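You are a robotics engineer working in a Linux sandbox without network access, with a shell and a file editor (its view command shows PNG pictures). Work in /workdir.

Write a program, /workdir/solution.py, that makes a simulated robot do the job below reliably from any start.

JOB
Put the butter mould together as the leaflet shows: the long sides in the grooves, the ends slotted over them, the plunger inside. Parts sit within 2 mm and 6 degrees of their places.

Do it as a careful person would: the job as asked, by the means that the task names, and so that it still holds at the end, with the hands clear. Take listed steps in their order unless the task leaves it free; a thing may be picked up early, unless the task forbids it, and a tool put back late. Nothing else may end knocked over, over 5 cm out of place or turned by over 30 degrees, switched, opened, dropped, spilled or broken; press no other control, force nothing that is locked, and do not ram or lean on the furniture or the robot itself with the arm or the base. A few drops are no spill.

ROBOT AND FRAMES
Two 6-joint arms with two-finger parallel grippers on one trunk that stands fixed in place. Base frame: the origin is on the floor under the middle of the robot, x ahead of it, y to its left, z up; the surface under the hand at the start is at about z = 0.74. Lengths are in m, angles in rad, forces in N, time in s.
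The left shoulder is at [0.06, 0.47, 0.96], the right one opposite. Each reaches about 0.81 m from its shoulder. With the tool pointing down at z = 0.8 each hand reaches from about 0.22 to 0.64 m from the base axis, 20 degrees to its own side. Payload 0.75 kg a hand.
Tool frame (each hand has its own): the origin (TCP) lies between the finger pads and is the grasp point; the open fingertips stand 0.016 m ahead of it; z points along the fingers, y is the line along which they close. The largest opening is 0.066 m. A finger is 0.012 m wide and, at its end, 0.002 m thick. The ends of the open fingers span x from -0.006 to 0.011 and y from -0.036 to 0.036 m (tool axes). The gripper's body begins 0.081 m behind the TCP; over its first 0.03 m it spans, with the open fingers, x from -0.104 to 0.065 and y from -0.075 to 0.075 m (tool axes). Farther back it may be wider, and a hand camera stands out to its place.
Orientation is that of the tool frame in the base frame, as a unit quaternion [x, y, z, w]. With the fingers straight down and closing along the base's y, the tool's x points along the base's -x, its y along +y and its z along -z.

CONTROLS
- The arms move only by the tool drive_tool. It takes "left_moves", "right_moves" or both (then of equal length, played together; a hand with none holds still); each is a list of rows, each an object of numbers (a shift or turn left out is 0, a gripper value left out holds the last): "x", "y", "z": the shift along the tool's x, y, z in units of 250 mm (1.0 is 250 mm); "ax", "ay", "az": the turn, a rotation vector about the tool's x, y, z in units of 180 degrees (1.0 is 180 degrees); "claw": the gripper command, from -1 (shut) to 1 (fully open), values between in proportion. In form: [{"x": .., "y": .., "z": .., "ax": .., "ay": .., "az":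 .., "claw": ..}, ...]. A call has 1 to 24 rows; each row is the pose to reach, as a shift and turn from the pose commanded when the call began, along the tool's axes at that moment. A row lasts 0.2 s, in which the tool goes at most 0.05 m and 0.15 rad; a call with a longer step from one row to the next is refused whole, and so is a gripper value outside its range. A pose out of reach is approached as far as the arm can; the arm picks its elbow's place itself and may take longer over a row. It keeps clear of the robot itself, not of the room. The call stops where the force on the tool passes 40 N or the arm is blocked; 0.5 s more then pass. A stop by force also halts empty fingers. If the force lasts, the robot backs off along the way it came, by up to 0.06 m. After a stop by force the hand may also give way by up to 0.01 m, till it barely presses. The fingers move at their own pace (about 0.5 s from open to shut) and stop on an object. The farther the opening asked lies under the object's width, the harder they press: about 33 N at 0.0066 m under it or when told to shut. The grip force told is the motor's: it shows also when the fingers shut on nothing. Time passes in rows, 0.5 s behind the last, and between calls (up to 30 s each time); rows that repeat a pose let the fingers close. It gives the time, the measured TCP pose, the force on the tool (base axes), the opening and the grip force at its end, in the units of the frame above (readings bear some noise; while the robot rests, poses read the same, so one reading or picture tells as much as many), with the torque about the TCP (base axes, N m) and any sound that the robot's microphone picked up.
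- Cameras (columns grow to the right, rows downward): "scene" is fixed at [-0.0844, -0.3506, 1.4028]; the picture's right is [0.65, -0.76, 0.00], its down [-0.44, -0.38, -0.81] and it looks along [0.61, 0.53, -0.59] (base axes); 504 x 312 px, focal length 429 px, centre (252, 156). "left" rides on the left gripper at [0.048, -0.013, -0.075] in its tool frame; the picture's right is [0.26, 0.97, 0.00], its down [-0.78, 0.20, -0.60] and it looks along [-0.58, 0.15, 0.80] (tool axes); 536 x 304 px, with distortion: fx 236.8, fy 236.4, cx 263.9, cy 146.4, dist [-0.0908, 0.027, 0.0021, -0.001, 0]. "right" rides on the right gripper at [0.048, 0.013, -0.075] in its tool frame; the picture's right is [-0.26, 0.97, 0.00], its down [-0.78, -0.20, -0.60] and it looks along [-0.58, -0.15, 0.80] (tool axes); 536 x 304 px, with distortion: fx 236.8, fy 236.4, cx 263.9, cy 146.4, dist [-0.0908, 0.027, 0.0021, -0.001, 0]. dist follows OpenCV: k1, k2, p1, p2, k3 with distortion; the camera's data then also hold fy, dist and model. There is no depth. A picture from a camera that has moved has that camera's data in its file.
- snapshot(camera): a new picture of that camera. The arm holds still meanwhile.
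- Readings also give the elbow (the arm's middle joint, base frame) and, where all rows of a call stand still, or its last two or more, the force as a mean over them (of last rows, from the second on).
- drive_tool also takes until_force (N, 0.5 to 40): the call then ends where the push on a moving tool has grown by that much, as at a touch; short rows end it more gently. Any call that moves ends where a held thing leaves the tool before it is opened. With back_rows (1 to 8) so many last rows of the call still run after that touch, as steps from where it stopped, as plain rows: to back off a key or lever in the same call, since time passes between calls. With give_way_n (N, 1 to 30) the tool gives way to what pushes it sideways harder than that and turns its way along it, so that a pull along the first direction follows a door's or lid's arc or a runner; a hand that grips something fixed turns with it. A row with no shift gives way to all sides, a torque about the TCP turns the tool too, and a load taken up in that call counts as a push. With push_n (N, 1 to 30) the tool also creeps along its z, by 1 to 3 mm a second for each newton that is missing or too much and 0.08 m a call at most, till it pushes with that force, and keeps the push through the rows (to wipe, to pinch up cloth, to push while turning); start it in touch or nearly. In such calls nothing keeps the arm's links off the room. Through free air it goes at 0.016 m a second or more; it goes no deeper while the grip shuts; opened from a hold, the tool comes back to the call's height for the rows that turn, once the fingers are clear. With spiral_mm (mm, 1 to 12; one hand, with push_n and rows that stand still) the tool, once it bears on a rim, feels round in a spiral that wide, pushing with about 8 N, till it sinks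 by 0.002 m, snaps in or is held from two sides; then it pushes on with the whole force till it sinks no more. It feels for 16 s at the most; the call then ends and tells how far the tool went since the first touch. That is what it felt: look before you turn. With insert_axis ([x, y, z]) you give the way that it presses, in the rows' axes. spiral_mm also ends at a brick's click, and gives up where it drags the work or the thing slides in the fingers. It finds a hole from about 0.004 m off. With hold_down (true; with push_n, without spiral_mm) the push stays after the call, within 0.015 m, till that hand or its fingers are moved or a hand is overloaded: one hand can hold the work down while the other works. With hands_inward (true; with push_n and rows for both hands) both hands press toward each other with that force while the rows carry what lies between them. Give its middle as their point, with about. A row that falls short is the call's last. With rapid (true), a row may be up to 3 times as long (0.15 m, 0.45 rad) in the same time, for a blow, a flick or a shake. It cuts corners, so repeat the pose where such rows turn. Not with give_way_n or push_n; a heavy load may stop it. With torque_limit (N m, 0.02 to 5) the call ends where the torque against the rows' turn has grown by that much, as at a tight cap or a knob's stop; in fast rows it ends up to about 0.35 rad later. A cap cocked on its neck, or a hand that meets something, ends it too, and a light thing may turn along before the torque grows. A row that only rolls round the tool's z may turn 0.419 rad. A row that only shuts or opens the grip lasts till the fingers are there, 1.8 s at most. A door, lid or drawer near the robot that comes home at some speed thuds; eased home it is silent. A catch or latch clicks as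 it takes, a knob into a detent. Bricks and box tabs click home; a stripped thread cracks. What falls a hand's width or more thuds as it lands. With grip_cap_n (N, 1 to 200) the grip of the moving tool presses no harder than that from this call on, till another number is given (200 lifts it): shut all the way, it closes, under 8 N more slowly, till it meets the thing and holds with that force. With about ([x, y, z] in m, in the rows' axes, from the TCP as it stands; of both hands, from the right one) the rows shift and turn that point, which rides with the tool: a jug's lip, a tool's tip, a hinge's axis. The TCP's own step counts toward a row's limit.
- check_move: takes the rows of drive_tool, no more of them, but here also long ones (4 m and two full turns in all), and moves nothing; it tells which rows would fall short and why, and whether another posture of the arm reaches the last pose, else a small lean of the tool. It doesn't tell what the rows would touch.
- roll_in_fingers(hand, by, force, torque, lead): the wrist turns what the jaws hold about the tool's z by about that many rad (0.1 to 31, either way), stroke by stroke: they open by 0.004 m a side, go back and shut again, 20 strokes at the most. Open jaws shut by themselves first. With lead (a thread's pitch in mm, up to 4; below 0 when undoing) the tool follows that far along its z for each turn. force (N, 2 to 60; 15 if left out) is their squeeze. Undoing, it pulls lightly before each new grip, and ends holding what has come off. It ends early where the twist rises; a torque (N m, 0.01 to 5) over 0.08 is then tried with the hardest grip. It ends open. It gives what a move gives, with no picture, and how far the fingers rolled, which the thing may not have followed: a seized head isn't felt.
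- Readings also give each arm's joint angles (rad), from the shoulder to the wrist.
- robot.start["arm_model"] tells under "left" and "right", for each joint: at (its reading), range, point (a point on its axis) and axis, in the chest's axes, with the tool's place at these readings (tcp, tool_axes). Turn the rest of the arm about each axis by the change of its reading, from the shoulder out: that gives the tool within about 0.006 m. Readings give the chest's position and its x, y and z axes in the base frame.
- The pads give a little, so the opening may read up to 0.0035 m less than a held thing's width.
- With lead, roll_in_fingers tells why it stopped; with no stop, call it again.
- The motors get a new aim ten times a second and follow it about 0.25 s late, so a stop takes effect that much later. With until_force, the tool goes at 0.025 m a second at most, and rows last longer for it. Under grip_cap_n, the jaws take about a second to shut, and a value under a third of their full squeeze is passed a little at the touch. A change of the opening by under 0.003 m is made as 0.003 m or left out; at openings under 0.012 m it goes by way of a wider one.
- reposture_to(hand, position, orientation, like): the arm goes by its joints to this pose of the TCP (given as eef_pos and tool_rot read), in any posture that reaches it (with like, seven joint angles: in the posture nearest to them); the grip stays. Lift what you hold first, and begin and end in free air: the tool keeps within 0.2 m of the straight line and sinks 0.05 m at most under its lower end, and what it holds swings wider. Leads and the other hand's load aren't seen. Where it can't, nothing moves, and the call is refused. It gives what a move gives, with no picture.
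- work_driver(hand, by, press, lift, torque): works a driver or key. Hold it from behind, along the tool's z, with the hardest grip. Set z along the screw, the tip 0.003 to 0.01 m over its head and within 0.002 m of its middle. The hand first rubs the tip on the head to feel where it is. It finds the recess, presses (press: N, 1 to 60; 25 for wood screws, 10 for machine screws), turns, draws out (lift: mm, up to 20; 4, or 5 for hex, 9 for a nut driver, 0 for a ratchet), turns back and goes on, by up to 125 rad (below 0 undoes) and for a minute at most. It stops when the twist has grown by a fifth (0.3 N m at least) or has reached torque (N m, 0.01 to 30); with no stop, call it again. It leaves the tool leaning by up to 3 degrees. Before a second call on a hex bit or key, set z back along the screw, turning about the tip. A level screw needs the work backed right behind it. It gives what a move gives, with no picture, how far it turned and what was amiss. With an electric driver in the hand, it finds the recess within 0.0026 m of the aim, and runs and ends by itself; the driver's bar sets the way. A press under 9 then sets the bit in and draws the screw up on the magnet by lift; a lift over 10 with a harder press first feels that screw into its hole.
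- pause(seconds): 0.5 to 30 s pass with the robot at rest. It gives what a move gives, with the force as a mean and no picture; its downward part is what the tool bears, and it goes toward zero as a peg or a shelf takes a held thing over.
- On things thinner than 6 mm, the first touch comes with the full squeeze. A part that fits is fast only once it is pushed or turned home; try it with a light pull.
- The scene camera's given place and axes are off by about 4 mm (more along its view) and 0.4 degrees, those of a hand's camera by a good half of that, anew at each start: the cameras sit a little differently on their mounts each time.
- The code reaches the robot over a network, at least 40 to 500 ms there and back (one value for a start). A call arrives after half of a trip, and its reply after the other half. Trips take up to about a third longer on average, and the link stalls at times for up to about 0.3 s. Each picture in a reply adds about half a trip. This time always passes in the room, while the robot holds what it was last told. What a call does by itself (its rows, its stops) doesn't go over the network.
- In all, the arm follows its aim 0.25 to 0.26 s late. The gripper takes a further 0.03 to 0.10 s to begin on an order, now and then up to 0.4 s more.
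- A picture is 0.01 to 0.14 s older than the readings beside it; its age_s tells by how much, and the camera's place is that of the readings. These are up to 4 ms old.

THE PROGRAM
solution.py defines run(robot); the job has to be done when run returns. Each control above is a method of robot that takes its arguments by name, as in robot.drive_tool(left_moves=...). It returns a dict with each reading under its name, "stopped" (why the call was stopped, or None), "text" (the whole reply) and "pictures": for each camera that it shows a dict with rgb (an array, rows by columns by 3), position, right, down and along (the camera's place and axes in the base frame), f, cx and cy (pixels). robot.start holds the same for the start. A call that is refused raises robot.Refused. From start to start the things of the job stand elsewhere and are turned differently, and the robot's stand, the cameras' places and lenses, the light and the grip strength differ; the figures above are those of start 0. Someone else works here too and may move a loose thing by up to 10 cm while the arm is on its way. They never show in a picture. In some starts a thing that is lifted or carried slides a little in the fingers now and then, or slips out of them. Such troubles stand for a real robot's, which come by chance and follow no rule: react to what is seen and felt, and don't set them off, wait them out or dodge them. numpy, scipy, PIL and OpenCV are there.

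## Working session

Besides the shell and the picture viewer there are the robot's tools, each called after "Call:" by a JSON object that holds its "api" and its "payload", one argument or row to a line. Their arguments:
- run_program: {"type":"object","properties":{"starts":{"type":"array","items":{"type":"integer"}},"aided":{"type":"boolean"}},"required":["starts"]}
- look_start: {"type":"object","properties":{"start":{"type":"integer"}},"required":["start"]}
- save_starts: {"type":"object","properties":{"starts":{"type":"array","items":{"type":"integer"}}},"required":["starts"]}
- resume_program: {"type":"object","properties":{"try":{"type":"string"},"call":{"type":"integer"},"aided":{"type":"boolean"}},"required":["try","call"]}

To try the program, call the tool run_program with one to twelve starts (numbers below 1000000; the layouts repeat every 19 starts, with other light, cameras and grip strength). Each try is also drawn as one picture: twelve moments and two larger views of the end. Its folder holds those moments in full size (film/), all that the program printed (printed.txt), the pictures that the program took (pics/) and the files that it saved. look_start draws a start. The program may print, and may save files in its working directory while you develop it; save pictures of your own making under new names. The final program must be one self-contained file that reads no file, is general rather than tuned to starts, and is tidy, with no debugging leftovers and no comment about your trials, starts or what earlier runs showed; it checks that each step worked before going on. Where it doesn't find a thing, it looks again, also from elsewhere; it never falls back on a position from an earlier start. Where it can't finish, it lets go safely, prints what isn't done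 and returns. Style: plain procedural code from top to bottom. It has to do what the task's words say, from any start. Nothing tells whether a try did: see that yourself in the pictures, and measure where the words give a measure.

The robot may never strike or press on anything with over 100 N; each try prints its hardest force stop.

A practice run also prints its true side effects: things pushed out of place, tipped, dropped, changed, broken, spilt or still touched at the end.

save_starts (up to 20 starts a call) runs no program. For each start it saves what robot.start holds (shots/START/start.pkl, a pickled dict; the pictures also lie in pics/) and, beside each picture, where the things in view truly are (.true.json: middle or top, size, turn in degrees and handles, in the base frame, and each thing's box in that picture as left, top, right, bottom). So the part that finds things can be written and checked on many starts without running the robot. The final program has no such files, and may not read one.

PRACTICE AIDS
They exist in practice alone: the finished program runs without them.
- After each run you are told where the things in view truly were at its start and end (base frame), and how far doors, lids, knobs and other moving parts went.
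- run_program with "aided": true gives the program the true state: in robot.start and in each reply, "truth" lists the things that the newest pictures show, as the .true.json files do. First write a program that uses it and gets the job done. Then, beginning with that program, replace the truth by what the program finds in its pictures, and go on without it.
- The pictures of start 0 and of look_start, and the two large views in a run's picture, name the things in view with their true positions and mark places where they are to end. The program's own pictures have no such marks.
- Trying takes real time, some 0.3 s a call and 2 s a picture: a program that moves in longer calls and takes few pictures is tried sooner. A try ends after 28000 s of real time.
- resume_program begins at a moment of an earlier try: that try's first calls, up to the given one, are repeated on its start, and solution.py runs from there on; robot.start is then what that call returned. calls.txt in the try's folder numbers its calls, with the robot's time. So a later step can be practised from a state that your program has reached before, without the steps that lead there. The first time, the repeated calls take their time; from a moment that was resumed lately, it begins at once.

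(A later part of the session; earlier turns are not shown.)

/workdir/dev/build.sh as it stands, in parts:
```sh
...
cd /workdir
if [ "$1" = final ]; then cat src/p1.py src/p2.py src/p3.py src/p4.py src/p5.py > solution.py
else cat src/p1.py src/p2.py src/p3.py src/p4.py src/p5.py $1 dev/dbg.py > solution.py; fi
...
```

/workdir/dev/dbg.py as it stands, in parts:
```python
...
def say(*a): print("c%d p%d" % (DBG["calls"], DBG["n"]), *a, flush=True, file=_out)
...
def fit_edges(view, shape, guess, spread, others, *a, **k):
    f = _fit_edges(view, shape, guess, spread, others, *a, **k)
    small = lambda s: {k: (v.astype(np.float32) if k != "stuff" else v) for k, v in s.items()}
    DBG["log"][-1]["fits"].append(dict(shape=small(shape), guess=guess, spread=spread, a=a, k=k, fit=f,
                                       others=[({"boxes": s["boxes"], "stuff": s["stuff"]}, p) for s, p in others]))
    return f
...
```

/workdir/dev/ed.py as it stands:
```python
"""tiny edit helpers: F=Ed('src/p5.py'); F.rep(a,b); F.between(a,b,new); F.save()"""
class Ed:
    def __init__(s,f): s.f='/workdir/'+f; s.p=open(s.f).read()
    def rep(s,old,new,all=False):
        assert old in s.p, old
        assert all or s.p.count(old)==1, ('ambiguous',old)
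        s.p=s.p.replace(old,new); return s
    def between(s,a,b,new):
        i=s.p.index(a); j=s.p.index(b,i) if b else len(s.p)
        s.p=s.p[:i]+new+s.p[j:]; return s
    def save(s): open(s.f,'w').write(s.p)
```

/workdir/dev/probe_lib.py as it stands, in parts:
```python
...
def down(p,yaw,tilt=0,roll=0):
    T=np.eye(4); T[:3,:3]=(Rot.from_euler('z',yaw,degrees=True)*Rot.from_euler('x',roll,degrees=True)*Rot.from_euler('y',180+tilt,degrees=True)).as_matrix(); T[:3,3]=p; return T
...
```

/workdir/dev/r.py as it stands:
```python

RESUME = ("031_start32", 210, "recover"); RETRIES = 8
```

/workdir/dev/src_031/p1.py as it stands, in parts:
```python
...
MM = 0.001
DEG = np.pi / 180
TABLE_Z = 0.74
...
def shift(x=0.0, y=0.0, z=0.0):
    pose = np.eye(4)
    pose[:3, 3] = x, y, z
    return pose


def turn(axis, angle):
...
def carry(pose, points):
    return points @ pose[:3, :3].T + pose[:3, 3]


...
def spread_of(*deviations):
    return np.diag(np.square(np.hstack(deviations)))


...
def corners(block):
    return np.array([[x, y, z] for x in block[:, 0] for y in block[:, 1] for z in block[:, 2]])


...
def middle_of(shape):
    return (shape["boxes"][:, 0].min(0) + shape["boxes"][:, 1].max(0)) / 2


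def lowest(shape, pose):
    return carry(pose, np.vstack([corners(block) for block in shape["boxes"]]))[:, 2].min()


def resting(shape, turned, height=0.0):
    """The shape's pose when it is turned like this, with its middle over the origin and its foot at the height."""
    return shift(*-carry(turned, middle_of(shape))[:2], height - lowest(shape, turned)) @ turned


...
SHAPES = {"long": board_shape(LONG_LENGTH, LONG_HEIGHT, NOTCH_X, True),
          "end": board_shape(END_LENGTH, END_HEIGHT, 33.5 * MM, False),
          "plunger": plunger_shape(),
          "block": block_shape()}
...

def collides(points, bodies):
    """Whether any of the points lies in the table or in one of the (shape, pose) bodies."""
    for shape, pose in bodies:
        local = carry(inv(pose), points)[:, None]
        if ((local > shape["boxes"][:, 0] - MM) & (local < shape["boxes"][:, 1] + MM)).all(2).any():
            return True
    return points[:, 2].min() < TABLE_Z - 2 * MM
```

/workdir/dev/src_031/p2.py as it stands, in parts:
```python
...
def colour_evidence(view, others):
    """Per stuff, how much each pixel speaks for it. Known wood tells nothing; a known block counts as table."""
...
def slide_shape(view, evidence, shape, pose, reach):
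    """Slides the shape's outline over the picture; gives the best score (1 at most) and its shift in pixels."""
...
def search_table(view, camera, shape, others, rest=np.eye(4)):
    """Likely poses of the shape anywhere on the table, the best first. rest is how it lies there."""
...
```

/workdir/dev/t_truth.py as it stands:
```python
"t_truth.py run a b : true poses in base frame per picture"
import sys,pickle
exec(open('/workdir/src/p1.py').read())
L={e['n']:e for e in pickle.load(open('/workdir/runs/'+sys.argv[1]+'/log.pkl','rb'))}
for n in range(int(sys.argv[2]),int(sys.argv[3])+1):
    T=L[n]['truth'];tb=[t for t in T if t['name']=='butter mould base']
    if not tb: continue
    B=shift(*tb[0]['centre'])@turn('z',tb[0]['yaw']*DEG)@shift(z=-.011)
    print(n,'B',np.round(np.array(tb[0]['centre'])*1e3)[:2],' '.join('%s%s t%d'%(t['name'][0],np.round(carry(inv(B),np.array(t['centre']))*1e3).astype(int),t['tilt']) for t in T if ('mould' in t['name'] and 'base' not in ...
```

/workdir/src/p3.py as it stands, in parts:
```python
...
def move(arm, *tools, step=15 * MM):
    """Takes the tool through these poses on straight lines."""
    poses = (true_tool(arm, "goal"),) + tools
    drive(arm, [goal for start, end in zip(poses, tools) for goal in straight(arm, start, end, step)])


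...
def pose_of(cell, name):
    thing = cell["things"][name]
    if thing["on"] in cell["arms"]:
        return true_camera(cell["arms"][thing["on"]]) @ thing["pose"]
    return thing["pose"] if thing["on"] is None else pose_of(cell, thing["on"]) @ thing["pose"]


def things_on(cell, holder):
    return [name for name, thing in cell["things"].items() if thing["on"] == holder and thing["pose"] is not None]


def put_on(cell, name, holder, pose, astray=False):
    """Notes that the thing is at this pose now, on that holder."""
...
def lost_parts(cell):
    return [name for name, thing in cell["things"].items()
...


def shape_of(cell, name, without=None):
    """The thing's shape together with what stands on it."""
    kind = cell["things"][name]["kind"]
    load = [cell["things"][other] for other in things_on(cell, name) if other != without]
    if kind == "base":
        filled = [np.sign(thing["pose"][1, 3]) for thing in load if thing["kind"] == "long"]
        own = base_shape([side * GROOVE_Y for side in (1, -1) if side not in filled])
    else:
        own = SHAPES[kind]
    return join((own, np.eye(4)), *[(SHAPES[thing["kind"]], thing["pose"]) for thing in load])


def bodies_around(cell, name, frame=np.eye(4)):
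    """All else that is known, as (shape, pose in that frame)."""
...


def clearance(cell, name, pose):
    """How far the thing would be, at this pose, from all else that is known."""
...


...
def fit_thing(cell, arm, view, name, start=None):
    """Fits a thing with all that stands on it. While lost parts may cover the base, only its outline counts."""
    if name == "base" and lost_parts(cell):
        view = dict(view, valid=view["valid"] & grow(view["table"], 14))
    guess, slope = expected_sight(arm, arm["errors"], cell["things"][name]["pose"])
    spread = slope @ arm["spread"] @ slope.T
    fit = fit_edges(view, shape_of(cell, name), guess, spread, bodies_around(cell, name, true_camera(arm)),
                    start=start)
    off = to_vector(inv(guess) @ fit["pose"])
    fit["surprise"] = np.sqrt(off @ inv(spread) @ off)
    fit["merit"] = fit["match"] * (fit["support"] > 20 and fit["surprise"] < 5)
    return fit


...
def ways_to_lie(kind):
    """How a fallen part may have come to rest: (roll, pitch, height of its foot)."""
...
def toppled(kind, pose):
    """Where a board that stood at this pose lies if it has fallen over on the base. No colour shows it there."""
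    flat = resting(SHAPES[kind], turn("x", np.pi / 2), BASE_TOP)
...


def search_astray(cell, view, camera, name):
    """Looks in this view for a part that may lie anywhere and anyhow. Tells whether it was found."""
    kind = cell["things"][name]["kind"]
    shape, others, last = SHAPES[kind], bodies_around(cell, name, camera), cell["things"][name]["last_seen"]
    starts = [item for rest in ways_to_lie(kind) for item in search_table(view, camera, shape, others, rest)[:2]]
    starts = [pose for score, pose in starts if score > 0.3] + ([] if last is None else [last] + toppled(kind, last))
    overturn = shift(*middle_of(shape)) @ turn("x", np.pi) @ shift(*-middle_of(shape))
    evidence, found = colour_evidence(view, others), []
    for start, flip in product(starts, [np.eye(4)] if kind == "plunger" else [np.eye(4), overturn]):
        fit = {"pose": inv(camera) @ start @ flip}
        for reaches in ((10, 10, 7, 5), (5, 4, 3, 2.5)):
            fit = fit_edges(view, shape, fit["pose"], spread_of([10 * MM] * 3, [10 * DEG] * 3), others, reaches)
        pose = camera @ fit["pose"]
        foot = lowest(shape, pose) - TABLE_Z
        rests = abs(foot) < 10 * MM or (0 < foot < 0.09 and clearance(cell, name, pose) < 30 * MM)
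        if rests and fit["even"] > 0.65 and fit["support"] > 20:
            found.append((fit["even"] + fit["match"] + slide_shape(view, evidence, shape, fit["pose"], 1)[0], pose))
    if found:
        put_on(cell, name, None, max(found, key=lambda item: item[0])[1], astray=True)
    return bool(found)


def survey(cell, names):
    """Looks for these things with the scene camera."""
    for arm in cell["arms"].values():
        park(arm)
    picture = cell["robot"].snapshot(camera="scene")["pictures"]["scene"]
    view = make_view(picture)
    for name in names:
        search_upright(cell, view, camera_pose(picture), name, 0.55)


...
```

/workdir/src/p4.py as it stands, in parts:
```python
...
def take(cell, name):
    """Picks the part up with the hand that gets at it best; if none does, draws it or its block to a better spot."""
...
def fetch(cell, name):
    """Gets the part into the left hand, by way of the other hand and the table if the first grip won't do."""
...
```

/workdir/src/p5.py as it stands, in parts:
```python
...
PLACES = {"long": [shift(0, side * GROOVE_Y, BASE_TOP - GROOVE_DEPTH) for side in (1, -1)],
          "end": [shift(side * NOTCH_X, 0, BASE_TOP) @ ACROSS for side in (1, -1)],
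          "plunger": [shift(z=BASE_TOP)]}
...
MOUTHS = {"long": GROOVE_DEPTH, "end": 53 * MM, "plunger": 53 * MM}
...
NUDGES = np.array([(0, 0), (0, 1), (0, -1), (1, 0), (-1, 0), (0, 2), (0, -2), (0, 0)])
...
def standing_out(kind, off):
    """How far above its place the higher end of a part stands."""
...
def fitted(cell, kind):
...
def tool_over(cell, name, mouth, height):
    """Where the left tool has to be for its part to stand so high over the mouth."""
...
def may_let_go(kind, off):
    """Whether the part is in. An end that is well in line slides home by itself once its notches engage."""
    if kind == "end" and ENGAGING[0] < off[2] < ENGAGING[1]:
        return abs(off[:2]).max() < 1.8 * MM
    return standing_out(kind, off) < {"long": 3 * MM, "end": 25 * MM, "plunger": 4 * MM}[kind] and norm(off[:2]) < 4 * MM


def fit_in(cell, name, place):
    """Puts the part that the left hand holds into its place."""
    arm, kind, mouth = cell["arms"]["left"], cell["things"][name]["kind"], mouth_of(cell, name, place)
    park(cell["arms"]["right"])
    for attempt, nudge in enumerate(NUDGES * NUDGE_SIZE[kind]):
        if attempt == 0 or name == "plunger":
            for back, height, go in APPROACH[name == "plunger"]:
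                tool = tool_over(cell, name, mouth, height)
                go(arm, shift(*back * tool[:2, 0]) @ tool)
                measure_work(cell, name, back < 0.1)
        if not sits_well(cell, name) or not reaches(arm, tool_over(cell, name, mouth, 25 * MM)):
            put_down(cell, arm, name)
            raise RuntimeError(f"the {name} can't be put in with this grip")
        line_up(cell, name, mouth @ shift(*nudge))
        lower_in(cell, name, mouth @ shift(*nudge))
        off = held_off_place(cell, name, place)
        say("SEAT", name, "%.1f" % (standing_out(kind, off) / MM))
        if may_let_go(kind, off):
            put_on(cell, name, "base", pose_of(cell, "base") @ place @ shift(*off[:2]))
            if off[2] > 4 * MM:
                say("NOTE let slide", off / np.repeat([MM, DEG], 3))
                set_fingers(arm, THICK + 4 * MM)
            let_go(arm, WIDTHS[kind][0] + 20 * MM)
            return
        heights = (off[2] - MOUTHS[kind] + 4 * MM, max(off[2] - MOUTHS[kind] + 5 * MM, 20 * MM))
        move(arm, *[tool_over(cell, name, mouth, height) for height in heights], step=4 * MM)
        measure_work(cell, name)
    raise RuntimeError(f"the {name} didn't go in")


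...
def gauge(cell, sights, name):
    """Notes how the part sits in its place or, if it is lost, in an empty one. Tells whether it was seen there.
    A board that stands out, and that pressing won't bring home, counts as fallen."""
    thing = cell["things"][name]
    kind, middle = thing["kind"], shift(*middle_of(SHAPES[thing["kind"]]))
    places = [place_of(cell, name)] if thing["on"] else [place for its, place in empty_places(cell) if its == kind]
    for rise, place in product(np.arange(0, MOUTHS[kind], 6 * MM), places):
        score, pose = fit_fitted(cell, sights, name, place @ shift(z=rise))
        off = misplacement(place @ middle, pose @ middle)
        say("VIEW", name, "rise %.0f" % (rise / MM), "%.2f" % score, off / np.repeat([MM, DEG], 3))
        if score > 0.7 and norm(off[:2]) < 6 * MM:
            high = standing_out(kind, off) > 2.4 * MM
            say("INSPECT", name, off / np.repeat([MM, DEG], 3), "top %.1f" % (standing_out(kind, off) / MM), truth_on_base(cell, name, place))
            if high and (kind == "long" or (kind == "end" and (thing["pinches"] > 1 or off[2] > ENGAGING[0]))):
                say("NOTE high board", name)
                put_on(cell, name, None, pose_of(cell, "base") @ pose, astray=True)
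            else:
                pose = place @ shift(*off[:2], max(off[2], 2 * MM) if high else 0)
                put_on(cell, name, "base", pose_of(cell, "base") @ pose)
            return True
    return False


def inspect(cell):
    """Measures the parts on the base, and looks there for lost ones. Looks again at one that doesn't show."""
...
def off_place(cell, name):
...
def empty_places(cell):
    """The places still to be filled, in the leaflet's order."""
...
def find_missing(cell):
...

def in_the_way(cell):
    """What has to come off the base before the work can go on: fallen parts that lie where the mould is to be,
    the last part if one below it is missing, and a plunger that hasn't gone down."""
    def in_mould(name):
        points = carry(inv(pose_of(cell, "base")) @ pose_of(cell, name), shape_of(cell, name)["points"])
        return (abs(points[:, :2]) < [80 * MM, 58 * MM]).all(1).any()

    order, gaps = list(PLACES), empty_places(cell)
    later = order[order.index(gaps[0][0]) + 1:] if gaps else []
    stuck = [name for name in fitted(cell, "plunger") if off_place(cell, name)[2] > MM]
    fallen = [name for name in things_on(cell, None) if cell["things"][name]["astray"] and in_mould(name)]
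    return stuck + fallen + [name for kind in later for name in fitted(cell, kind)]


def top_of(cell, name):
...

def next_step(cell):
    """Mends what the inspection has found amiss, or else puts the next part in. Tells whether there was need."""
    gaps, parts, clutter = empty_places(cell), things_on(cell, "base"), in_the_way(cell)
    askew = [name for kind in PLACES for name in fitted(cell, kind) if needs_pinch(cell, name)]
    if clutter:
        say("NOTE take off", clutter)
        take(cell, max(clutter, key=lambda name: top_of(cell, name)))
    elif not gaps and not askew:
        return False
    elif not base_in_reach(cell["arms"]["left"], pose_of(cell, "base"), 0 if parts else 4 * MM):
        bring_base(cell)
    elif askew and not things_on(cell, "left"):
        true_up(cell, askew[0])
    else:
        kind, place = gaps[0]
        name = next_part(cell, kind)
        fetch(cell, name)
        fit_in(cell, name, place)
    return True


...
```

Call:
{"api": "resume_program", "payload": {
  "try": "031_start32",
  "call": 210,
  "aided": true
}}

```text
start 32: the program ran to its end; ended at 782 s after 181 calls; force stops 0; side effects: none; picture: runs/032_start32/film.png
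truly, at the start (base frame, m): butter mould base middle [0.511, 0.136, 0.751], turned 108.0 degrees; long mould side middle [0.57, 0.561, 0.778], turned 3.0 degrees; short mould end middle [0.421, -0.092, 0.774], turned 20.0 degrees; long mould side middle [0.573, 0.505, 0.778], turned 3.0 degrees; short mould end middle [0.44, -0.144, 0.774], turned 20.0 degrees; butter mould plunger middle [0.521, 0.329, 0.783], turned -73.0 degrees; draining block middle [0.431, -0.118, 0.75], turned -70.0 degrees
truly, at the end (base frame, m): butter mould base middle [0.425, 0.133, 0.751], turned 108.0 degrees; long mould side middle [0.392, 0.122, 0.785], turned -72.0 degrees; short mould end middle [0.421, -0.092, 0.774], turned 20.0 degrees; long mould side middle [0.482, 0.151, 0.767], turned -72.0 degrees; short mould end middle [0.44, 0.08, 0.794], turned -161.0 degrees; butter mould plunger middle [0.521, 0.329, 0.783], turned -73.0 degrees; knurled brass nut middle [0.46, -0.55, 0.746], turned -90.0 degrees; new flame crown middle [0.5, -0.43, 0.747], turned -90.0 degrees; burnt flame crown middle [0.46, -0.64, 0.747], turned -90.0 degrees; pan support middle [0.6, -0.56, 0.759], turned -90.0 degrees; enamel burner cap middle [0.64, -0.42, 0.744], turned -90.0 degrees
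Trouble: the base has moved
Trouble: the base isn't as it was
Trouble: the base has moved
Trouble: the base isn't as it was
Trouble: the base has moved
Trouble: the base isn't as it was
Trouble: the end 2 isn't as it was
Trouble: the base has moved
done False
cpu 91 s, pictures 52
```

```bash
cd /workdir; ls runs | tail -3; grep -v "DOWN\|VIEW" runs/032_start32/dbg.txt | cut -c1-200 | head -90
```

```text
031_start36
031_start37
032_start32
c210 p0 CHECKPOINT recover
c220 p1 sight left base ok fits 5 m0.75 s62 z1.8 moved [0.0 -0.3 0.0 | -0.00 0.00 0.05]
c220 p1 CHECKPOINT inspect
c222 p2 sight left base ok fits 2 m0.82 s76 z1.5 moved [-0.4 0.1 -0.0 | -0.00 0.00 0.11]
c225 p3 sight left base ok fits 1 m0.94 s154 z1.3 moved [0.2 -0.6 0.0 | 0.00 0.00 -0.05]
c225 p3 INSPECT end 2 [-3.64  0.87  6.77 -0.25 -5.56  0.3 ] top 12.2 TRUE [-2.1 -0.   5.7] tilt 6
c227 p4 SEARCH long 1 e0.89 [492.2 151.8 793.8 | 96.68 128.78 25.75] true-est [-23.  -3.   0.] tilt 90  9s
c227 p4 NOTE found long 1 [492.2 151.8 793.8 | 96.68 128.78 25.75]
c229 p5 SEARCH long 2 e0.99 [460.2 138.9 758.1 | -64.26 47.59 -58.00] true-est [-6.  3.  2.] tilt 90  8s
c229 p5 NOTE found long 2 [460.2 138.9 758.1 | -64.26 47.59 -58.00]
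c229 p5 NOTE take off ['long 1', 'long 2', 'end 2']
c229 p5 CHECKPOINT take end 2
c231 p6 sight left base FAILED fits 5 m0.56 s170 z1.3 moved [-0.0 0.0 -0.0 | 0.00 -0.00 0.00]
c233 p7 sight left base ok fits 5 m0.62 s187 z0.9 moved [0.0 -0.4 0.0 | 0.00 0.00 -0.03]
c233 p7 GRIP end 2 left [0.0 0.0 34.6 | 0.00 180.00 0.00] at [447.8 77.1 768.8 | 0.01 -0.03 18.74]
c235 p8 sight left base FAILED fits 5 m0.47 s156 z1.2 moved [-0.0 0.0 0.0 | -0.00 0.00 -0.00]
c235 p8 TROUBLE the base has moved
c235 p8 CHECKPOINT recover
c245 p9 sight left base FAILED fits 5 m0.53 s159 z1.3 moved [-0.0 0.0 0.0 | -0.00 0.00 -0.00]
c247 p10 sight left base ok fits 5 m0.63 s191 z0.8 moved [0.0 -0.2 0.0 | 0.00 0.00 -0.02]
c247 p10 CHECKPOINT inspect
c249 p11 sight left base FAILED fits 5 m0.40 s99 z2.1 moved [0.0 0.0 0.0 | 0.00 -0.00 -0.00]
c252 p12 sight left base FAILED fits 5 m0.60 s179 z0.5 moved [0.0 0.0 0.0 | 0.00 -0.00 -0.00]
c255 p13 sight left base FAILED fits 5 m0.36 s99 z0.6 moved [0.0 0.0 0.0 | 0.00 -0.00 -0.00]
c257 p14 sight left base ok fits 5 m0.59 s170 z1.3 moved [0.1 -0.3 0.0 | 0.00 0.00 -0.01]
c257 p14 TROUBLE the base isn't as it was
c257 p14 CHECKPOINT recover
c267 p15 sight left base ok fits 2 m0.85 s65 z0.8 moved [-2.9 -1.0 0.0 | -0.00 -0.01 0.02]
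c267 p15 CHECKPOINT inspect
c269 p16 sight left base ok fits 5 m0.80 s74 z1.2 moved [-0.7 -2.8 0.0 | 0.00 -0.00 -0.01]
c272 p17 sight left base ok fits 1 m1.00 s82 z1.6 moved [0.8 1.1 -0.0 | -0.00 -0.00 0.05]
c272 p17 INSPECT end 2 [ 4.23  0.14  2.62 -0.03 -5.51  0.3 ] top 8.0 TRUE [-2.1 -0.   5.7] tilt 6
c272 p17 NOTE take off ['long 1', 'long 2', 'end 2']
c272 p17 CHECKPOINT take end 2
c274 p18 sight left base FAILED fits 5 m0.36 s120 z1.8 moved [-0.0 -0.0 -0.0 | 0.00 -0.00 0.00]
c276 p19 sight left base ok fits 5 m0.61 s174 z1.3 moved [1.0 -0.1 0.0 | 0.00 0.01 0.09]
c276 p19 GRIP end 2 left [0.0 0.0 34.6 | 0.00 180.00 0.00] at [452.0 79.4 764.6 | 0.02 -0.04 18.86]
c278 p20 sight left base FAILED fits 5 m0.47 s148 z1.9 moved [0.0 0.0 0.0 | 0.00 0.00 0.00]
c278 p20 TROUBLE the base has moved
c278 p20 CHECKPOINT recover
c288 p21 sight left base FAILED fits 5 m0.37 s121 z1.9 moved [0.0 0.0 0.0 | 0.00 0.00 0.00]
c290 p22 sight left base ok fits 5 m0.62 s175 z1.3 moved [0.6 -0.1 0.0 | 0.00 0.01 0.04]
c290 p22 CHECKPOINT inspect
c292 p23 sight left base FAILED fits 5 m0.31 s104 z2.7 moved [-0.0 0.0 -0.0 | 0.00 -0.00 -0.00]
c295 p24 sight left base FAILED fits 5 m0.53 s142 z1.4 moved [-0.0 0.0 -0.0 | 0.00 -0.00 -0.00]
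c298 p25 sight left base FAILED fits 5 m0.35 s103 z1.6 moved [-0.0 0.0 -0.0 | 0.00 -0.00 -0.00]
c300 p26 sight left base ok fits 5 m0.56 s215 z2.1 moved [0.9 -0.0 0.0 | 0.01 0.01 0.02]
c300 p26 TROUBLE the base isn't as it was
c300 p26 CHECKPOINT recover
c310 p27 sight left base ok fits 1 m0.90 s69 z0.8 moved [-2.4 1.3 -0.0 | -0.00 -0.01 0.06]
c310 p27 CHECKPOINT inspect
c312 p28 sight left base ok fits 5 m0.80 s71 z2.2 moved [-0.6 -2.5 0.0 | 0.00 -0.00 -0.02]
c315 p29 sight left base ok fits 1 m0.99 s81 z1.8 moved [0.9 1.0 -0.0 | -0.00 -0.00 0.04]
c315 p29 INSPECT end 2 [ 4.26  0.23  2.6  -0.12 -5.49  0.33] top 8.0 TRUE [-2.1 -0.   5.7] tilt 6
c315 p29 NOTE take off ['long 1', 'long 2', 'end 2']
c315 p29 CHECKPOINT take end 2
c317 p30 sight left base FAILED fits 5 m0.37 s124 z1.9 moved [0.0 0.0 0.0 | 0.00 0.00 0.00]
c319 p31 sight left base ok fits 5 m0.61 s173 z1.3 moved [0.9 -0.1 0.0 | 0.00 0.01 0.06]
c319 p31 GRIP end 2 left [0.0 0.0 34.6 | 0.00 180.00 0.00] at [451.9 79.2 764.6 | 0.04 -0.05 19.06]
c321 p32 sight left base FAILED fits 5 m0.53 s183 z2.0 moved [-0.0 -0.0 0.0 | -0.00 0.00 0.00]
c321 p32 TROUBLE the base has moved
c321 p32 CHECKPOINT recover
c331 p33 sight left base FAILED fits 5 m0.37 s121 z1.9 moved [-0.0 -0.0 0.0 | -0.00 0.00 0.00]
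c333 p34 sight left base ok fits 5 m0.62 s174 z1.3 moved [0.5 -0.1 0.0 | 0.01 0.01 0.03]
c333 p34 CHECKPOINT inspect
c335 p35 sight left base FAILED fits 5 m0.30 s96 z2.2 moved [0.0 0.0 0.0 | 0.00 0.00 0.00]
c338 p36 sight left base FAILED fits 5 m0.55 s162 z1.4 moved [0.0 0.0 0.0 | 0.00 0.00 0.00]
c341 p37 sight left base FAILED fits 5 m0.33 s109 z0.9 moved [0.0 0.0 0.0 | 0.00 0.00 0.00]
c343 p38 sight left base ok fits 5 m0.59 s223 z2.0 moved [0.9 0.0 0.0 | 0.01 0.01 0.02]
c343 p38 TROUBLE the base isn't as it was
c343 p38 CHECKPOINT recover
c353 p39 sight left base ok fits 1 m0.89 s68 z0.9 moved [-3.0 1.3 -0.0 | -0.00 -0.01 0.08]
c353 p39 CHECKPOINT inspect
c355 p40 sight left base ok fits 5 m0.81 s73 z1.2 moved [-0.3 -2.4 0.0 | 0.00 -0.00 -0.03]
c358 p41 sight left base ok fits 1 m1.00 s83 z1.8 moved [1.0 0.9 -0.0 | -0.00 -0.00 0.02]
c358 p41 INSPECT end 2 [ 4.41  0.46  2.32 -0.1  -5.44  0.35] top 7.6 TRUE [-2.1 -0.   5.7] tilt 6
c358 p41 NOTE take off ['long 1', 'long 2', 'end 2']
c358 p41 CHECKPOINT take end 2
c360 p42 SEARCH end 2 e0.71 [476.0 310.0 787.3 | 91.27 135.27 47.12] true-est [ -47. -239.   29.] tilt 6  5s
c362 p43 sight left end 2 FAILED fits 5 m0.56 s36 z0.7 moved [0.0 0.0 0.0 | 0.00 -0.00 -0.00]
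c364 p44 sight left end 2 FAILED fits 5 m0.52 s30 z1.0 moved [0.0 0.0 0.0 | 0.00 -0.00 -0.00]
c366 p45 sight left end 2 FAILED fits 5 m0.37 s23 z3.1 moved [0.0 0.0 0.0 | 0.00 -0.00 -0.00]
c368 p46 sight left end 2 FAILED fits 5 m0.66 s71 z0.8 moved [0.0 0.0 0.0 | 0.00 -0.00 -0.00]
c368 p46 TROUBLE the end 2 isn't as it was
c368 p46 CHECKPOINT recover
c378 p47 sight left base ok fits 1 m0.94 s67 z1.0 moved [-1.2 1.9 -0.0 | -0.00 -0.01 0.03]
c378 p47 CHECKPOINT inspect
c380 p48 sight left base ok fits 5 m0.79 s74 z1.3 moved [-0.1 -2.7 0.0 | 0.00 -0.00 -0.04]
c383 p49 sight left base ok fits 1 m0.99 s82 z2.0 moved [1.1 0.9 -0.0 | -0.00 -0.00 0.04]
c383 p49 INSPECT end 2 [ 4.52  0.24  2.17  0.01 -5.52  0.33] top 7.6 TRUE [-2.1 -0.   5.7] tilt 6
```

```bash
cd /workdir; grep "VIEW" runs/032_start32/dbg.txt | cut -c1-200 | head -12; python dev/ov.py runs/032_start32 3 1.1 2r 3r 4r 4 5 6; python dev/t_truth.py 032_start32 1 3
```

```text
c225 p3 VIEW long 1 rise 0 0.15 [-0.19 -2.3  -0.72  1.17 -0.34 -0.36]
c225 p3 VIEW long 1 rise 0 0.35 [ 0.05  1.31 -3.96 -0.42 -1.14  0.4 ]
c225 p3 VIEW long 1 rise 6 0.16 [ 0.39 -1.39 10.16 -0.26 -0.68 -0.23]
c225 p3 VIEW long 1 rise 6 0.62 [-0.59 -2.78  1.9   1.66 -0.24 -0.23]
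c225 p3 VIEW long 2 rise 0 0.15 [-0.19 -2.3  -0.72  1.17 -0.34 -0.36]
c225 p3 VIEW long 2 rise 0 0.35 [ 0.05  1.31 -3.96 -0.42 -1.14  0.4 ]
c225 p3 VIEW long 2 rise 6 0.16 [ 0.39 -1.39 10.16 -0.26 -0.68 -0.23]
c225 p3 VIEW long 2 rise 6 0.62 [-0.59 -2.78  1.9   1.66 -0.24 -0.23]
c225 p3 VIEW end 2 rise 0 0.61 [-3.53  1.55  6.28  1.35 -3.83  0.46]
c225 p3 VIEW end 2 rise 0 0.24 [ 0.91  0.06 -5.74 -0.1   0.2   0.12]
c225 p3 VIEW end 2 rise 6 0.73 [-3.64  0.87  6.77 -0.25 -5.56  0.3 ]
c272 p17 VIEW end 2 rise 0 0.83 [ 4.23  0.14  2.62 -0.03 -5.51  0.3 ]
1 B [425. 133.] l[ 0 35 45] t4 l[  0 -60  27] t90 s[-55   2  54] t6
2 B [425. 133.] l[ 0 35 45] t4 l[  0 -60  27] t90 s[-55   2  54] t6
3 B [425. 133.] l[ 0 35 45] t4 l[  0 -60  27] t90 s[-55   2  54] t6
```

View /workdir/dev/z1.png

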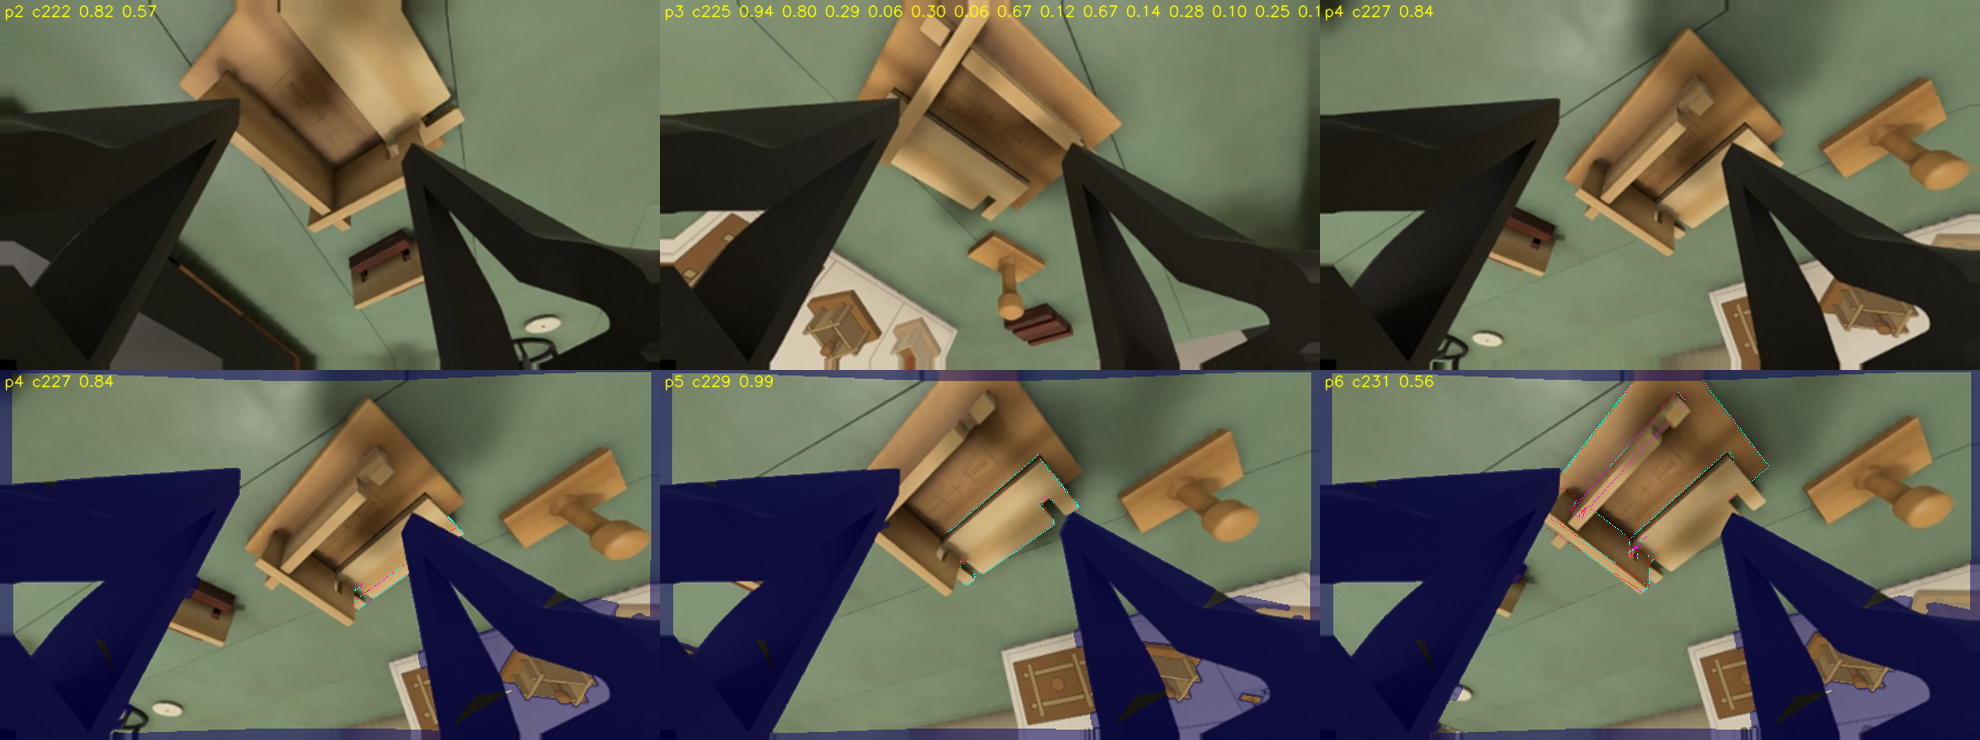

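```bash
cd /workdir; python - <<'E'
exec(open('/workdir/dev/ed.py').read())
e=Ed('src/p1.py')
e.rep('''def lowest(shape, pose):
    return carry(pose, np.vstack([corners(block) for block in shape["boxes"]]))[:, 2].min()
''','''def heights(shape, pose):
    return carry(pose, np.vstack([corners(block) for block in shape["boxes"]]))[:, 2]
''')
e.rep("height - lowest(shape, turned)) @ turned","height - heights(shape, turned).min()) @ turned")
e.save()
e=Ed('src/p3.py')
e.rep('''def shape_of(cell, name, without=None):''','''def fallen_on_base(cell):
    """The fallen parts that lie where the mould is to be."""
    def in_mould(name):
        points = carry(inv(pose_of(cell, "base")) @ pose_of(cell, name), shape_of(cell, name)["points"])
        return (abs(points[:, :2]) < [80 * MM, 58 * MM]).all(1).any()

    return [name for name in things_on(cell, None) if cell["things"][name]["astray"] and in_mould(name)]


def shape_of(cell, name, without=None):''')
e.rep('''While lost parts may cover the base, only its outline counts."""
    if name == "base" and lost_parts(cell):''','''While fallen parts may cover the base, only its outline counts."""
    if name == "base" and lost_parts(cell) + fallen_on_base(cell):''')
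e.between('def search_astray(cell','def survey','''def search_astray(cell, view, camera, name):
    """Looks in this view for a part that may lie anywhere and anyhow. Tells whether it was found."""
    kind = cell["things"][name]["kind"]
    shape, others = SHAPES[kind], bodies_around(cell, name, camera)
    starts = [item for rest in ways_to_lie(kind) for item in search_table(view, camera, shape, others, rest)[:2]]
    starts = [pose for score, pose in starts if score > 0.3]
    for thing in cell["things"].values():
        if thing["kind"] == kind and thing["last_seen"] is not None:
            starts += [thing["last_seen"]] + toppled(kind, thing["last_seen"])
    overturn = shift(*middle_of(shape)) @ turn("x", np.pi) @ shift(*-middle_of(shape))
    evidence, found = colour_evidence(view, others), []
    for start, flip in product(starts, [np.eye(4)] if kind == "plunger" else [np.eye(4), overturn]):
        fit = {"pose": inv(camera) @ start @ flip}
        for reaches in ((10, 10, 7, 5), (5, 4, 3, 2.5)):
            fit = fit_edges(view, shape, fit["pose"], spread_of([10 * MM] * 3, [10 * DEG] * 3), others, reaches)
        pose = camera @ fit["pose"]
        foot = heights(shape, pose).min() - TABLE_Z
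        rests = abs(foot) < 10 * MM or (0 < foot < 0.09 and clearance(cell, name, pose) < 30 * MM)
        buried = inside(carry(fit["pose"], shape["points"]), others).mean() > 0.5
        if rests and not buried and fit["even"] > 0.65 and fit["support"] > 20:
            colours = slide_shape(view, evidence, shape, fit["pose"], 1)[0]
            found.append((fit["even"] + fit["match"] + colours + min(fit["support"], 60) / 100, pose))
    if found:
        put_on(cell, name, None, max(found, key=lambda item: item[0])[1], astray=True)
    return bool(found)


''')
e.save()
e=Ed('src/p1.py')
s=open('src/p1.py').read(); i=s.index('def collides(')
open('src/p1.py','w').write(s[:i]+'''def inside(points, bodies):
    """Which of the points lie in one of the (shape, pose) bodies."""
    hit = np.zeros(len(points), bool)
    for shape, pose in bodies:
        local = carry(inv(pose), points)[:, None]
        hit |= ((local > shape["boxes"][:, 0] - MM) & (local < shape["boxes"][:, 1] + MM)).all(2).any(1)
    return hit


def collides(points, bodies):
    return points[:, 2].min() < TABLE_Z - 2 * MM or inside(points, bodies).any()
''')
e=Ed('src/p5.py')
e.between('def in_the_way(cell):','def next_step(cell):','''def in_the_way(cell):
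    """What has to come off the base before the work can go on: fallen parts, parts that belong after a missing
    one, and a plunger that hasn't gone down."""
    order, gaps = list(PLACES), empty_places(cell)
    too_soon = [name for kind in order[order.index(gaps[0][0]) + 1:] for name in fitted(cell, kind)] if gaps else []
    stuck = [name for name in fitted(cell, "plunger") if off_place(cell, name)[2] > MM]
    return fallen_on_base(cell) + too_soon + stuck


''')
e.rep("key=lambda name: top_of(cell, name)))","key=lambda name: heights(shape_of(cell, name), pose_of(cell, name)).max()))")
e.rep('''                pose = place @ shift(*off[:2], max(off[2], 2 * MM) if high else 0)
''','''                pose = shift(z=max(2 * MM - off[2], 0)) @ pose if high else place @ shift(*off[:2])
''')
e.rep('''    return standing_out(kind, off) < {"long": 3 * MM, "end": 25 * MM, "plunger": 4 * MM}[kind] and norm(off[:2]) < 4 * MM''','''    return standing_out(kind, off) < {"long": 3, "end": 25, "plunger": 4}[kind] * MM and norm(off[:2]) < 4 * MM''')
e.rep('''        heights = (off[2] - MOUTHS[kind] + 4 * MM, max(off[2] - MOUTHS[kind] + 5 * MM, 20 * MM))
        move(arm, *[tool_over(cell, name, mouth, height) for height in heights], step=4 * MM)
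''','''        eased = tool_over(cell, name, mouth, off[2] - MOUTHS[kind] + 4 * MM)
        move(arm, eased, tool_over(cell, name, mouth, 20 * MM), step=4 * MM)
''')
e.save()
E
grep -n "lowest" src/*.py dev/dbg.py; dev/build.sh dev/r.py
```

```text
1995 solution.py
```

Call:
{"api": "resume_program", "payload": {
  "try": "031_start32",
  "call": 210,
  "aided": true
}}

```text
start 32: the program ran to its end; ended at 1121 s after 404 calls; force stops 0; side effects: none; picture: runs/033_start32/film.png
truly, at the start (base frame, m): butter mould base middle [0.511, 0.136, 0.751], turned 108.0 degrees; long mould side middle [0.57, 0.561, 0.778], turned 3.0 degrees; short mould end middle [0.421, -0.092, 0.774], turned 20.0 degrees; long mould side middle [0.573, 0.505, 0.778], turned 3.0 degrees; short mould end middle [0.44, -0.144, 0.774], turned 20.0 degrees; butter mould plunger middle [0.521, 0.329, 0.783], turned -73.0 degrees; draining block middle [0.431, -0.118, 0.75], turned -70.0 degrees
truly, at the end (base frame, m): butter mould base middle [0.425, 0.132, 0.751], turned 109.0 degrees; long mould side middle [0.394, 0.121, 0.785], turned -71.0 degrees; short mould end middle [0.407, 0.184, 0.789], turned -161.0 degrees; long mould side middle [0.456, 0.142, 0.785], turned -71.0 degrees; short mould end middle [0.442, 0.079, 0.789], turned -161.0 degrees; butter mould plunger middle [0.424, 0.132, 0.805], turned -71.0 degrees; knurled brass nut middle [0.46, -0.55, 0.746], turned -90.0 degrees; new flame crown middle [0.5, -0.43, 0.747], turned -90.0 degrees; burnt flame crown middle [0.46, -0.64, 0.747], turned -90.0 degrees; pan support middle [0.6, -0.56, 0.759], turned -90.0 degrees; enamel burner cap middle [0.64, -0.42, 0.744],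 turned -90.0 degrees; draining block middle [0.431, -0.118, 0.75], turned -70.0 degrees
Trouble: the left arm was stopped: stopped in row 4 (left hand): the held thing left the tool; the commanded pose is now the measured one
done True
cpu 52 s, pictures 119
```

```bash
cd /workdir; grep "NOTE\|GRIP\|TROUBLE\|SEAT\|SEARCH\|INSPECT\|STOP" runs/033_start32/dbg.txt | cut -c1-190 | head -70
```

```text
c225 p3 INSPECT end 2 [-3.43  0.8   7.18 -0.13 -5.66  0.24] top 12.7 TRUE [-2.1 -0.   5.7] tilt 6
c227 p4 SEARCH long 1 e0.92 [462.7 139.8 775.6 | -85.73 61.45 -52.74] true-est [-9.  2. -3.] tilt 90  8s
c227 p4 NOTE found long 1 [462.7 139.8 775.6 | -85.73 61.45 -52.74]
c229 p5 SEARCH long 2 e0.92 [456.4 137.7 776.4 | -82.98 60.31 -51.45] true-est [-3.  4. -5.] tilt 90  8s
c229 p5 NOTE found long 2 [456.4 137.7 776.4 | -82.98 60.31 -51.45]
c229 p5 NOTE take off ['long 1', 'long 2', 'end 2']
c231 p6 GRIP end 2 left [0.0 0.0 34.6 | 0.00 180.00 0.00] at [450.9 78.1 769.3 | 0.81 -5.65 19.03]
c238 p9 NOTE take off ['long 1', 'long 2']
c247 p11 GRIP long 2 left None at [456.9 138.5 776.9 | -82.98 60.84 -50.88]
c255 p13 INSPECT long 2 [ 0.44  1.64 -3.89  0.38 -1.29  0.51] top -2.2 TRUE [-0.1  0.5  0. ] tilt 0
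c255 p13 NOTE take off ['long 1']
c257 p14 GRIP long 1 left [-17.0 -18.0 30.0 | 0.00 127.28 127.28] at [461.2 139.7 769.6 | -80.79 57.68 -54.81]
c301 p25 GRIP long 1 left [-20.0 0.0 42.0 | 0.00 180.00 0.00] at [301.1 24.1 740.0 | -0.00 0.00 -79.88]
c311 p29 STOP stopped in row 4 (left hand): the held thing left the tool; the commanded pose is now the measured one [0.2927, 0.0517, 0.917] [0.3293, -0.4692, 1.0019]
c311 p29 TROUBLE the left arm was stopped: stopped in row 4 (left hand): the held thing left the tool; the commanded pose is now the measured one
c326 p32 INSPECT long 2 [-0.39  0.81 -0.89 -0.78  0.12 -0.21] top -0.7 TRUE [-0.1  0.5  0. ] tilt 0
c328 p33 SEARCH long 1 e0.96 [298.2 34.0 740.8 | -0.13 -0.18 -80.22] true-est [-6.  4. -1.] tilt 0  7s
c328 p33 NOTE found long 1 [298.2 34.0 740.8 | -0.13 -0.18 -80.22]
c330 p34 GRIP long 1 left [-20.0 0.0 42.0 | 0.00 180.00 0.00] at [298.0 34.5 741.3 | -0.01 0.10 -80.15]
c365 p46 SEAT long 1 1.3
c373 p48 INSPECT long 1 [-0.56  0.32 -0.53  0.2   0.31 -0.08] top -0.1 TRUE [-0.9 -0.2  0. ] tilt 0
c373 p48 INSPECT long 2 [-0.49  0.52 -0.04 -0.56  0.05 -0.28] top 0.0 TRUE [-0.1  0.5  0. ] tilt 0
c375 p49 GRIP end 2 left [0.0 0.0 34.6 | 0.00 180.00 0.00] at [360.0 325.2 740.0 | -0.00 0.00 -25.55]
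c419 p62 SEAT end 2 1.7
c428 p64 INSPECT long 1 [-0.92  0.17 -0.07 -0.1   0.19 -0.06] top 0.2 TRUE [-0.9 -0.2  0. ] tilt 0
c428 p64 INSPECT long 2 [-0.53  0.53  0.   -0.21 -0.03 -0.22] top 0.0 TRUE [-0.1  0.5  0. ] tilt 0
c428 p64 INSPECT end 2 [ 0.14  0.92 -0.03  0.45  0.69  0.52] top 0.6 TRUE [ 0.1  0.3 -0.3] tilt 0
c432 p65 GRIP end 1 right [0.0 0.0 34.6 | 0.00 180.00 0.00] at [426.3 -93.0 748.0 | 0.00 -0.00 18.67]
c450 p70 GRIP end 1 left [0.0 0.0 34.6 | 180.00 0.00 0.00] at [300.5 -51.4 740.0 | 0.00 0.00 62.33]
c492 p82 SEAT end 1 -0.8
c501 p84 INSPECT long 1 [ 0.29  0.32  0.33  0.52 -0.18  0.1 ] top 0.6 TRUE [ 0.6 -0.5  0. ] tilt 0
c501 p84 INSPECT long 2 [-0.04  0.58 -0.34 -0.01 -0.27 -0.07] top 0.0 TRUE [ 1.3 -0.1  0. ] tilt 0
c501 p84 INSPECT end 1 [ 0.21  0.05  0.19 -0.28  0.35  0.27] top 0.5 TRUE [-0.4 -0.9 -0.3] tilt 0
c501 p84 INSPECT end 2 [-0.03  0.43  0.32  0.66  0.46  0.3 ] top 0.8 TRUE [-1.2 -0.6  0.7] tilt 1
c503 p85 GRIP plunger left [0.0 0.0 71.0 | 127.28 -127.28 -0.00] at [528.8 328.2 740.0 | -0.00 -0.00 -72.83]
c537 p97 SEAT plunger 43.3
c559 p104 SEAT plunger 54.0
c588 p112 SEAT plunger -0.5
c597 p114 INSPECT plunger [-1.55  0.7   0.05 -0.01 -0.04  0.  ] top 0.0 TRUE [-0.  0.  0.] tilt 0
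c597 p114 INSPECT long 1 [ 0.06  0.37 -0.25  0.22 -0.08  0.22] top -0.1 TRUE [ 0.6 -0.5  0. ] tilt 0
c597 p114 INSPECT long 2 [-0.14  0.46 -0.32 -0.03 -0.02  0.01] top -0.3 TRUE [0.3 0.2 0. ] tilt 0
c597 p114 INSPECT end 1 [ 0.14  0.7  -0.37 -0.01  0.42  0.34] top 0.0 TRUE [-0.1  0.   0.7] tilt 1
c597 p114 INSPECT end 2 [ 0.17  0.23 -0.07  0.2   0.63 -0.04] top 0.5 TRUE [-1.2 -0.6 -0.3] tilt 0
c597 p114 NOTE true up plunger [-1.55  0.7   0.  ]
c612 p119 INSPECT plunger [-1.3   0.09  0.25 -0.   -0.03 -0.  ] top 0.3 TRUE [-0.3 -0.9  0. ] tilt 0
c612 p119 INSPECT long 1 [0.07 0.16 0.13 0.01 0.05 0.15] top 0.2 TRUE [ 0.6 -0.5  0. ] tilt 0
c612 p119 INSPECT long 2 [-0.19  0.33 -0.18 -0.16 -0.21 -0.02] top 0.1 TRUE [0.3 0.2 0. ] tilt 0
c612 p119 INSPECT end 1 [-0.13  0.61  0.23  0.13  0.39  0.26] top 0.6 TRUE [-0.1  0.   0.7] tilt 1
c612 p119 INSPECT end 2 [-0.18 -0.06  0.06 -0.32  0.82  0.09] top 0.9 TRUE [-1.2 -0.6  0.7] tilt 0
```

```bash
cd /workdir; python - <<'E'
exec(open('/workdir/dev/ed.py').read())
e=Ed('src/p3.py')
e.rep('''        buried = inside(carry(fit["pose"], shape["points"]), others).mean() > 0.5
''','''        buried = inside(carry(fit["pose"], (shape["points"] + middle_of(shape)) / 2), others).mean() > 0.4
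''')
e.save()
E
cat > dev/r.py <<'E'

RESUME = ("031_start32", 127, None); RETRIES = 2
_pace = pace
def pace(kind, height):
    sink, lag, drift = _pace(kind, height)
    return (sink, -1, drift) if kind == "end" and height < 28 * MM and TRIAL else (sink, lag, drift)
TRIAL = [(0, 0), (0.9, 0), (-0.9, 0), (0, 0.9), (0, -0.9), (0.7, 0.7), (-0.7, -0.7)]
def STEP(cell):
    global NUDGES
    while TRIAL:
        nudge = TRIAL[0]; NUDGES = np.array([nudge, nudge, (0, 0), (0, 0)]); say("NOTE trial", nudge)
        fetch(cell, "end 2"); fit_in(cell, "end 2", PLACES["end"][1]); TRIAL.pop(0)
        inspect(cell); find_missing(cell)
        if TRIAL: take(cell, "end 2")
E
grep CHECKPOINT runs/031_start32/dbg.txt | grep c127; dev/build.sh dev/r.py
```

```text
c127 p42 CHECKPOINT fit_in end 2
2007 solution.py
```

Call:
{"api": "resume_program", "payload": {
  "try": "031_start32",
  "call": 127,
  "aided": true
}}

```text
start 32: the program ran to its end; ended at 735 s after 315 calls; force stops 0; side effects: none; picture: runs/034_start32/film.png
truly, at the start (base frame, m): butter mould base middle [0.511, 0.136, 0.751], turned 108.0 degrees; long mould side middle [0.57, 0.561, 0.778], turned 3.0 degrees; short mould end middle [0.421, -0.092, 0.774], turned 20.0 degrees; long mould side middle [0.573, 0.505, 0.778], turned 3.0 degrees; short mould end middle [0.44, -0.144, 0.774], turned 20.0 degrees; butter mould plunger middle [0.521, 0.329, 0.783], turned -73.0 degrees; draining block middle [0.431, -0.118, 0.75], turned -70.0 degrees
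truly, at the end (base frame, m): butter mould base middle [0.421, 0.135, 0.751], turned 109.0 degrees; long mould side middle [0.389, 0.125, 0.785], turned -71.0 degrees; short mould end middle [0.421, -0.092, 0.774], turned 20.0 degrees; long mould side middle [0.452, 0.146, 0.785], turned -71.0 degrees; short mould end middle [0.402, 0.187, 0.789], turned -162.0 degrees; butter mould plunger middle [0.521, 0.329, 0.783], turned -73.0 degrees; knurled brass nut middle [0.46, -0.55, 0.746], turned -90.0 degrees; new flame crown middle [0.5, -0.43, 0.747], turned -90.0 degrees; burnt flame crown middle [0.46, -0.64, 0.747], turned -90.0 degrees; pan support middle [0.6, -0.56, 0.759], turned -90.0 degrees; enamel burner cap middle [0.64, -0.42, 0.744], turned -90.0 degrees; draining block middle [0.431, -0.118, 0.75], turned -70.0 degrees
done True
cpu 24 s, pictures 103
```

```bash
cd /workdir; grep "NOTE\|TROUBLE\|END\|INSPECT end\|STOP" runs/034_start32/dbg.txt | cut -c1-190 | head -70; grep -i "thud\|sound" runs/034_start32/*.txt | head -3
```

```text
c127 p0 NOTE trial (0, 0)
c149 p8 END [-0.2   0.73 27.49  0.21 -0.23  0.04]
c149 p8 NOTE let slide [ 0.23 -0.04 27.49 -0.21  0.23  0.04]
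c159 p10 INSPECT end 2 [-0.    0.99  0.05  0.43  0.04 -0.3 ] top 0.1 TRUE [-0.7  1.   0.7] tilt 1
c168 p14 NOTE trial (0.9, 0)
c187 p21 END [ 1.52 -0.41 26.55 -0.52 -0.05 -0.24]
c205 p27 END [-1.18 -0.19 27.29  0.11  0.58  0.31]
c205 p27 NOTE let slide [ 0.16  0.37 27.29  0.11  0.58  0.31]
c215 p29 INSPECT end 2 [ 0.33  0.62  0.15 -0.15 -0.09 -0.02] top 0.2 TRUE [-0.7  1.  -0.3] tilt 0
c224 p33 NOTE trial (-0.9, 0)
c241 p39 END [-1.22  0.46 27.75 -0.03  0.26  0.09]
c256 p44 END [-0.1  -0.23 27.16 -0.35  0.36  0.36]
c256 p44 NOTE let slide [-1.29  0.38 27.16 -0.35  0.36  0.36]
c266 p46 INSPECT end 2 [-0.19  0.81  0.29  0.18 -0.02  0.31] top 0.3 TRUE [-0.1  0.  -0.3] tilt 0
c275 p50 NOTE trial (0, 0.9)
c293 p56 END [-0.06 -0.38 26.58 -0.24  0.26 -0.4 ]
c293 p56 NOTE let slide [-0.04  1.09 26.58 -0.24  0.26 -0.4 ]
c303 p58 INSPECT end 2 [ 0.15  1.31  0.16 -0.06 -0.06  0.16] top 0.2 TRUE [ 0.2  1.  -0.3] tilt 0
c314 p63 NOTE trial (0, -0.9)
c336 p71 END [ 0.65  0.33 27.74  0.01  0.23 -0.33]
c336 p71 NOTE let slide [ 0.78 -0.33 27.74  0.01  0.23 -0.33]
c346 p73 INSPECT end 2 [ 0.6   0.25  0.64 -0.74  0.05  0.08] top 0.7 TRUE [-0.1  0.   0.7] tilt 2
c355 p77 NOTE trial (0.7, 0.7)
c373 p83 END [-0.16  1.68 27.15  0.46  0.37  0.07]
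c393 p89 END [-0.58 -0.37 26.13 -0.55  0.14  0.26]
c393 p89 NOTE let slide [ 0.52  1.06 26.13 -0.55  0.14  0.26]
c403 p91 INSPECT end 2 [ 0.46  1.26  0.54  1.01 -0.12 -0.03] top 0.7 TRUE [0.2 1.  0.7] tilt 2
c412 p95 NOTE trial (-0.7, -0.7)
c430 p101 END [ 2.24 -0.52 26.66  0.19  0.13 -0.46]
c430 p101 NOTE let slide [ 1.36 -0.76 26.66  0.19  0.13 -0.46]
c440 p103 INSPECT end 2 [ 0.33  0.69  0.22  1.1   0.05 -0.9 ] top 0.3 TRUE [-1.   0.4  0.7] tilt 2
```

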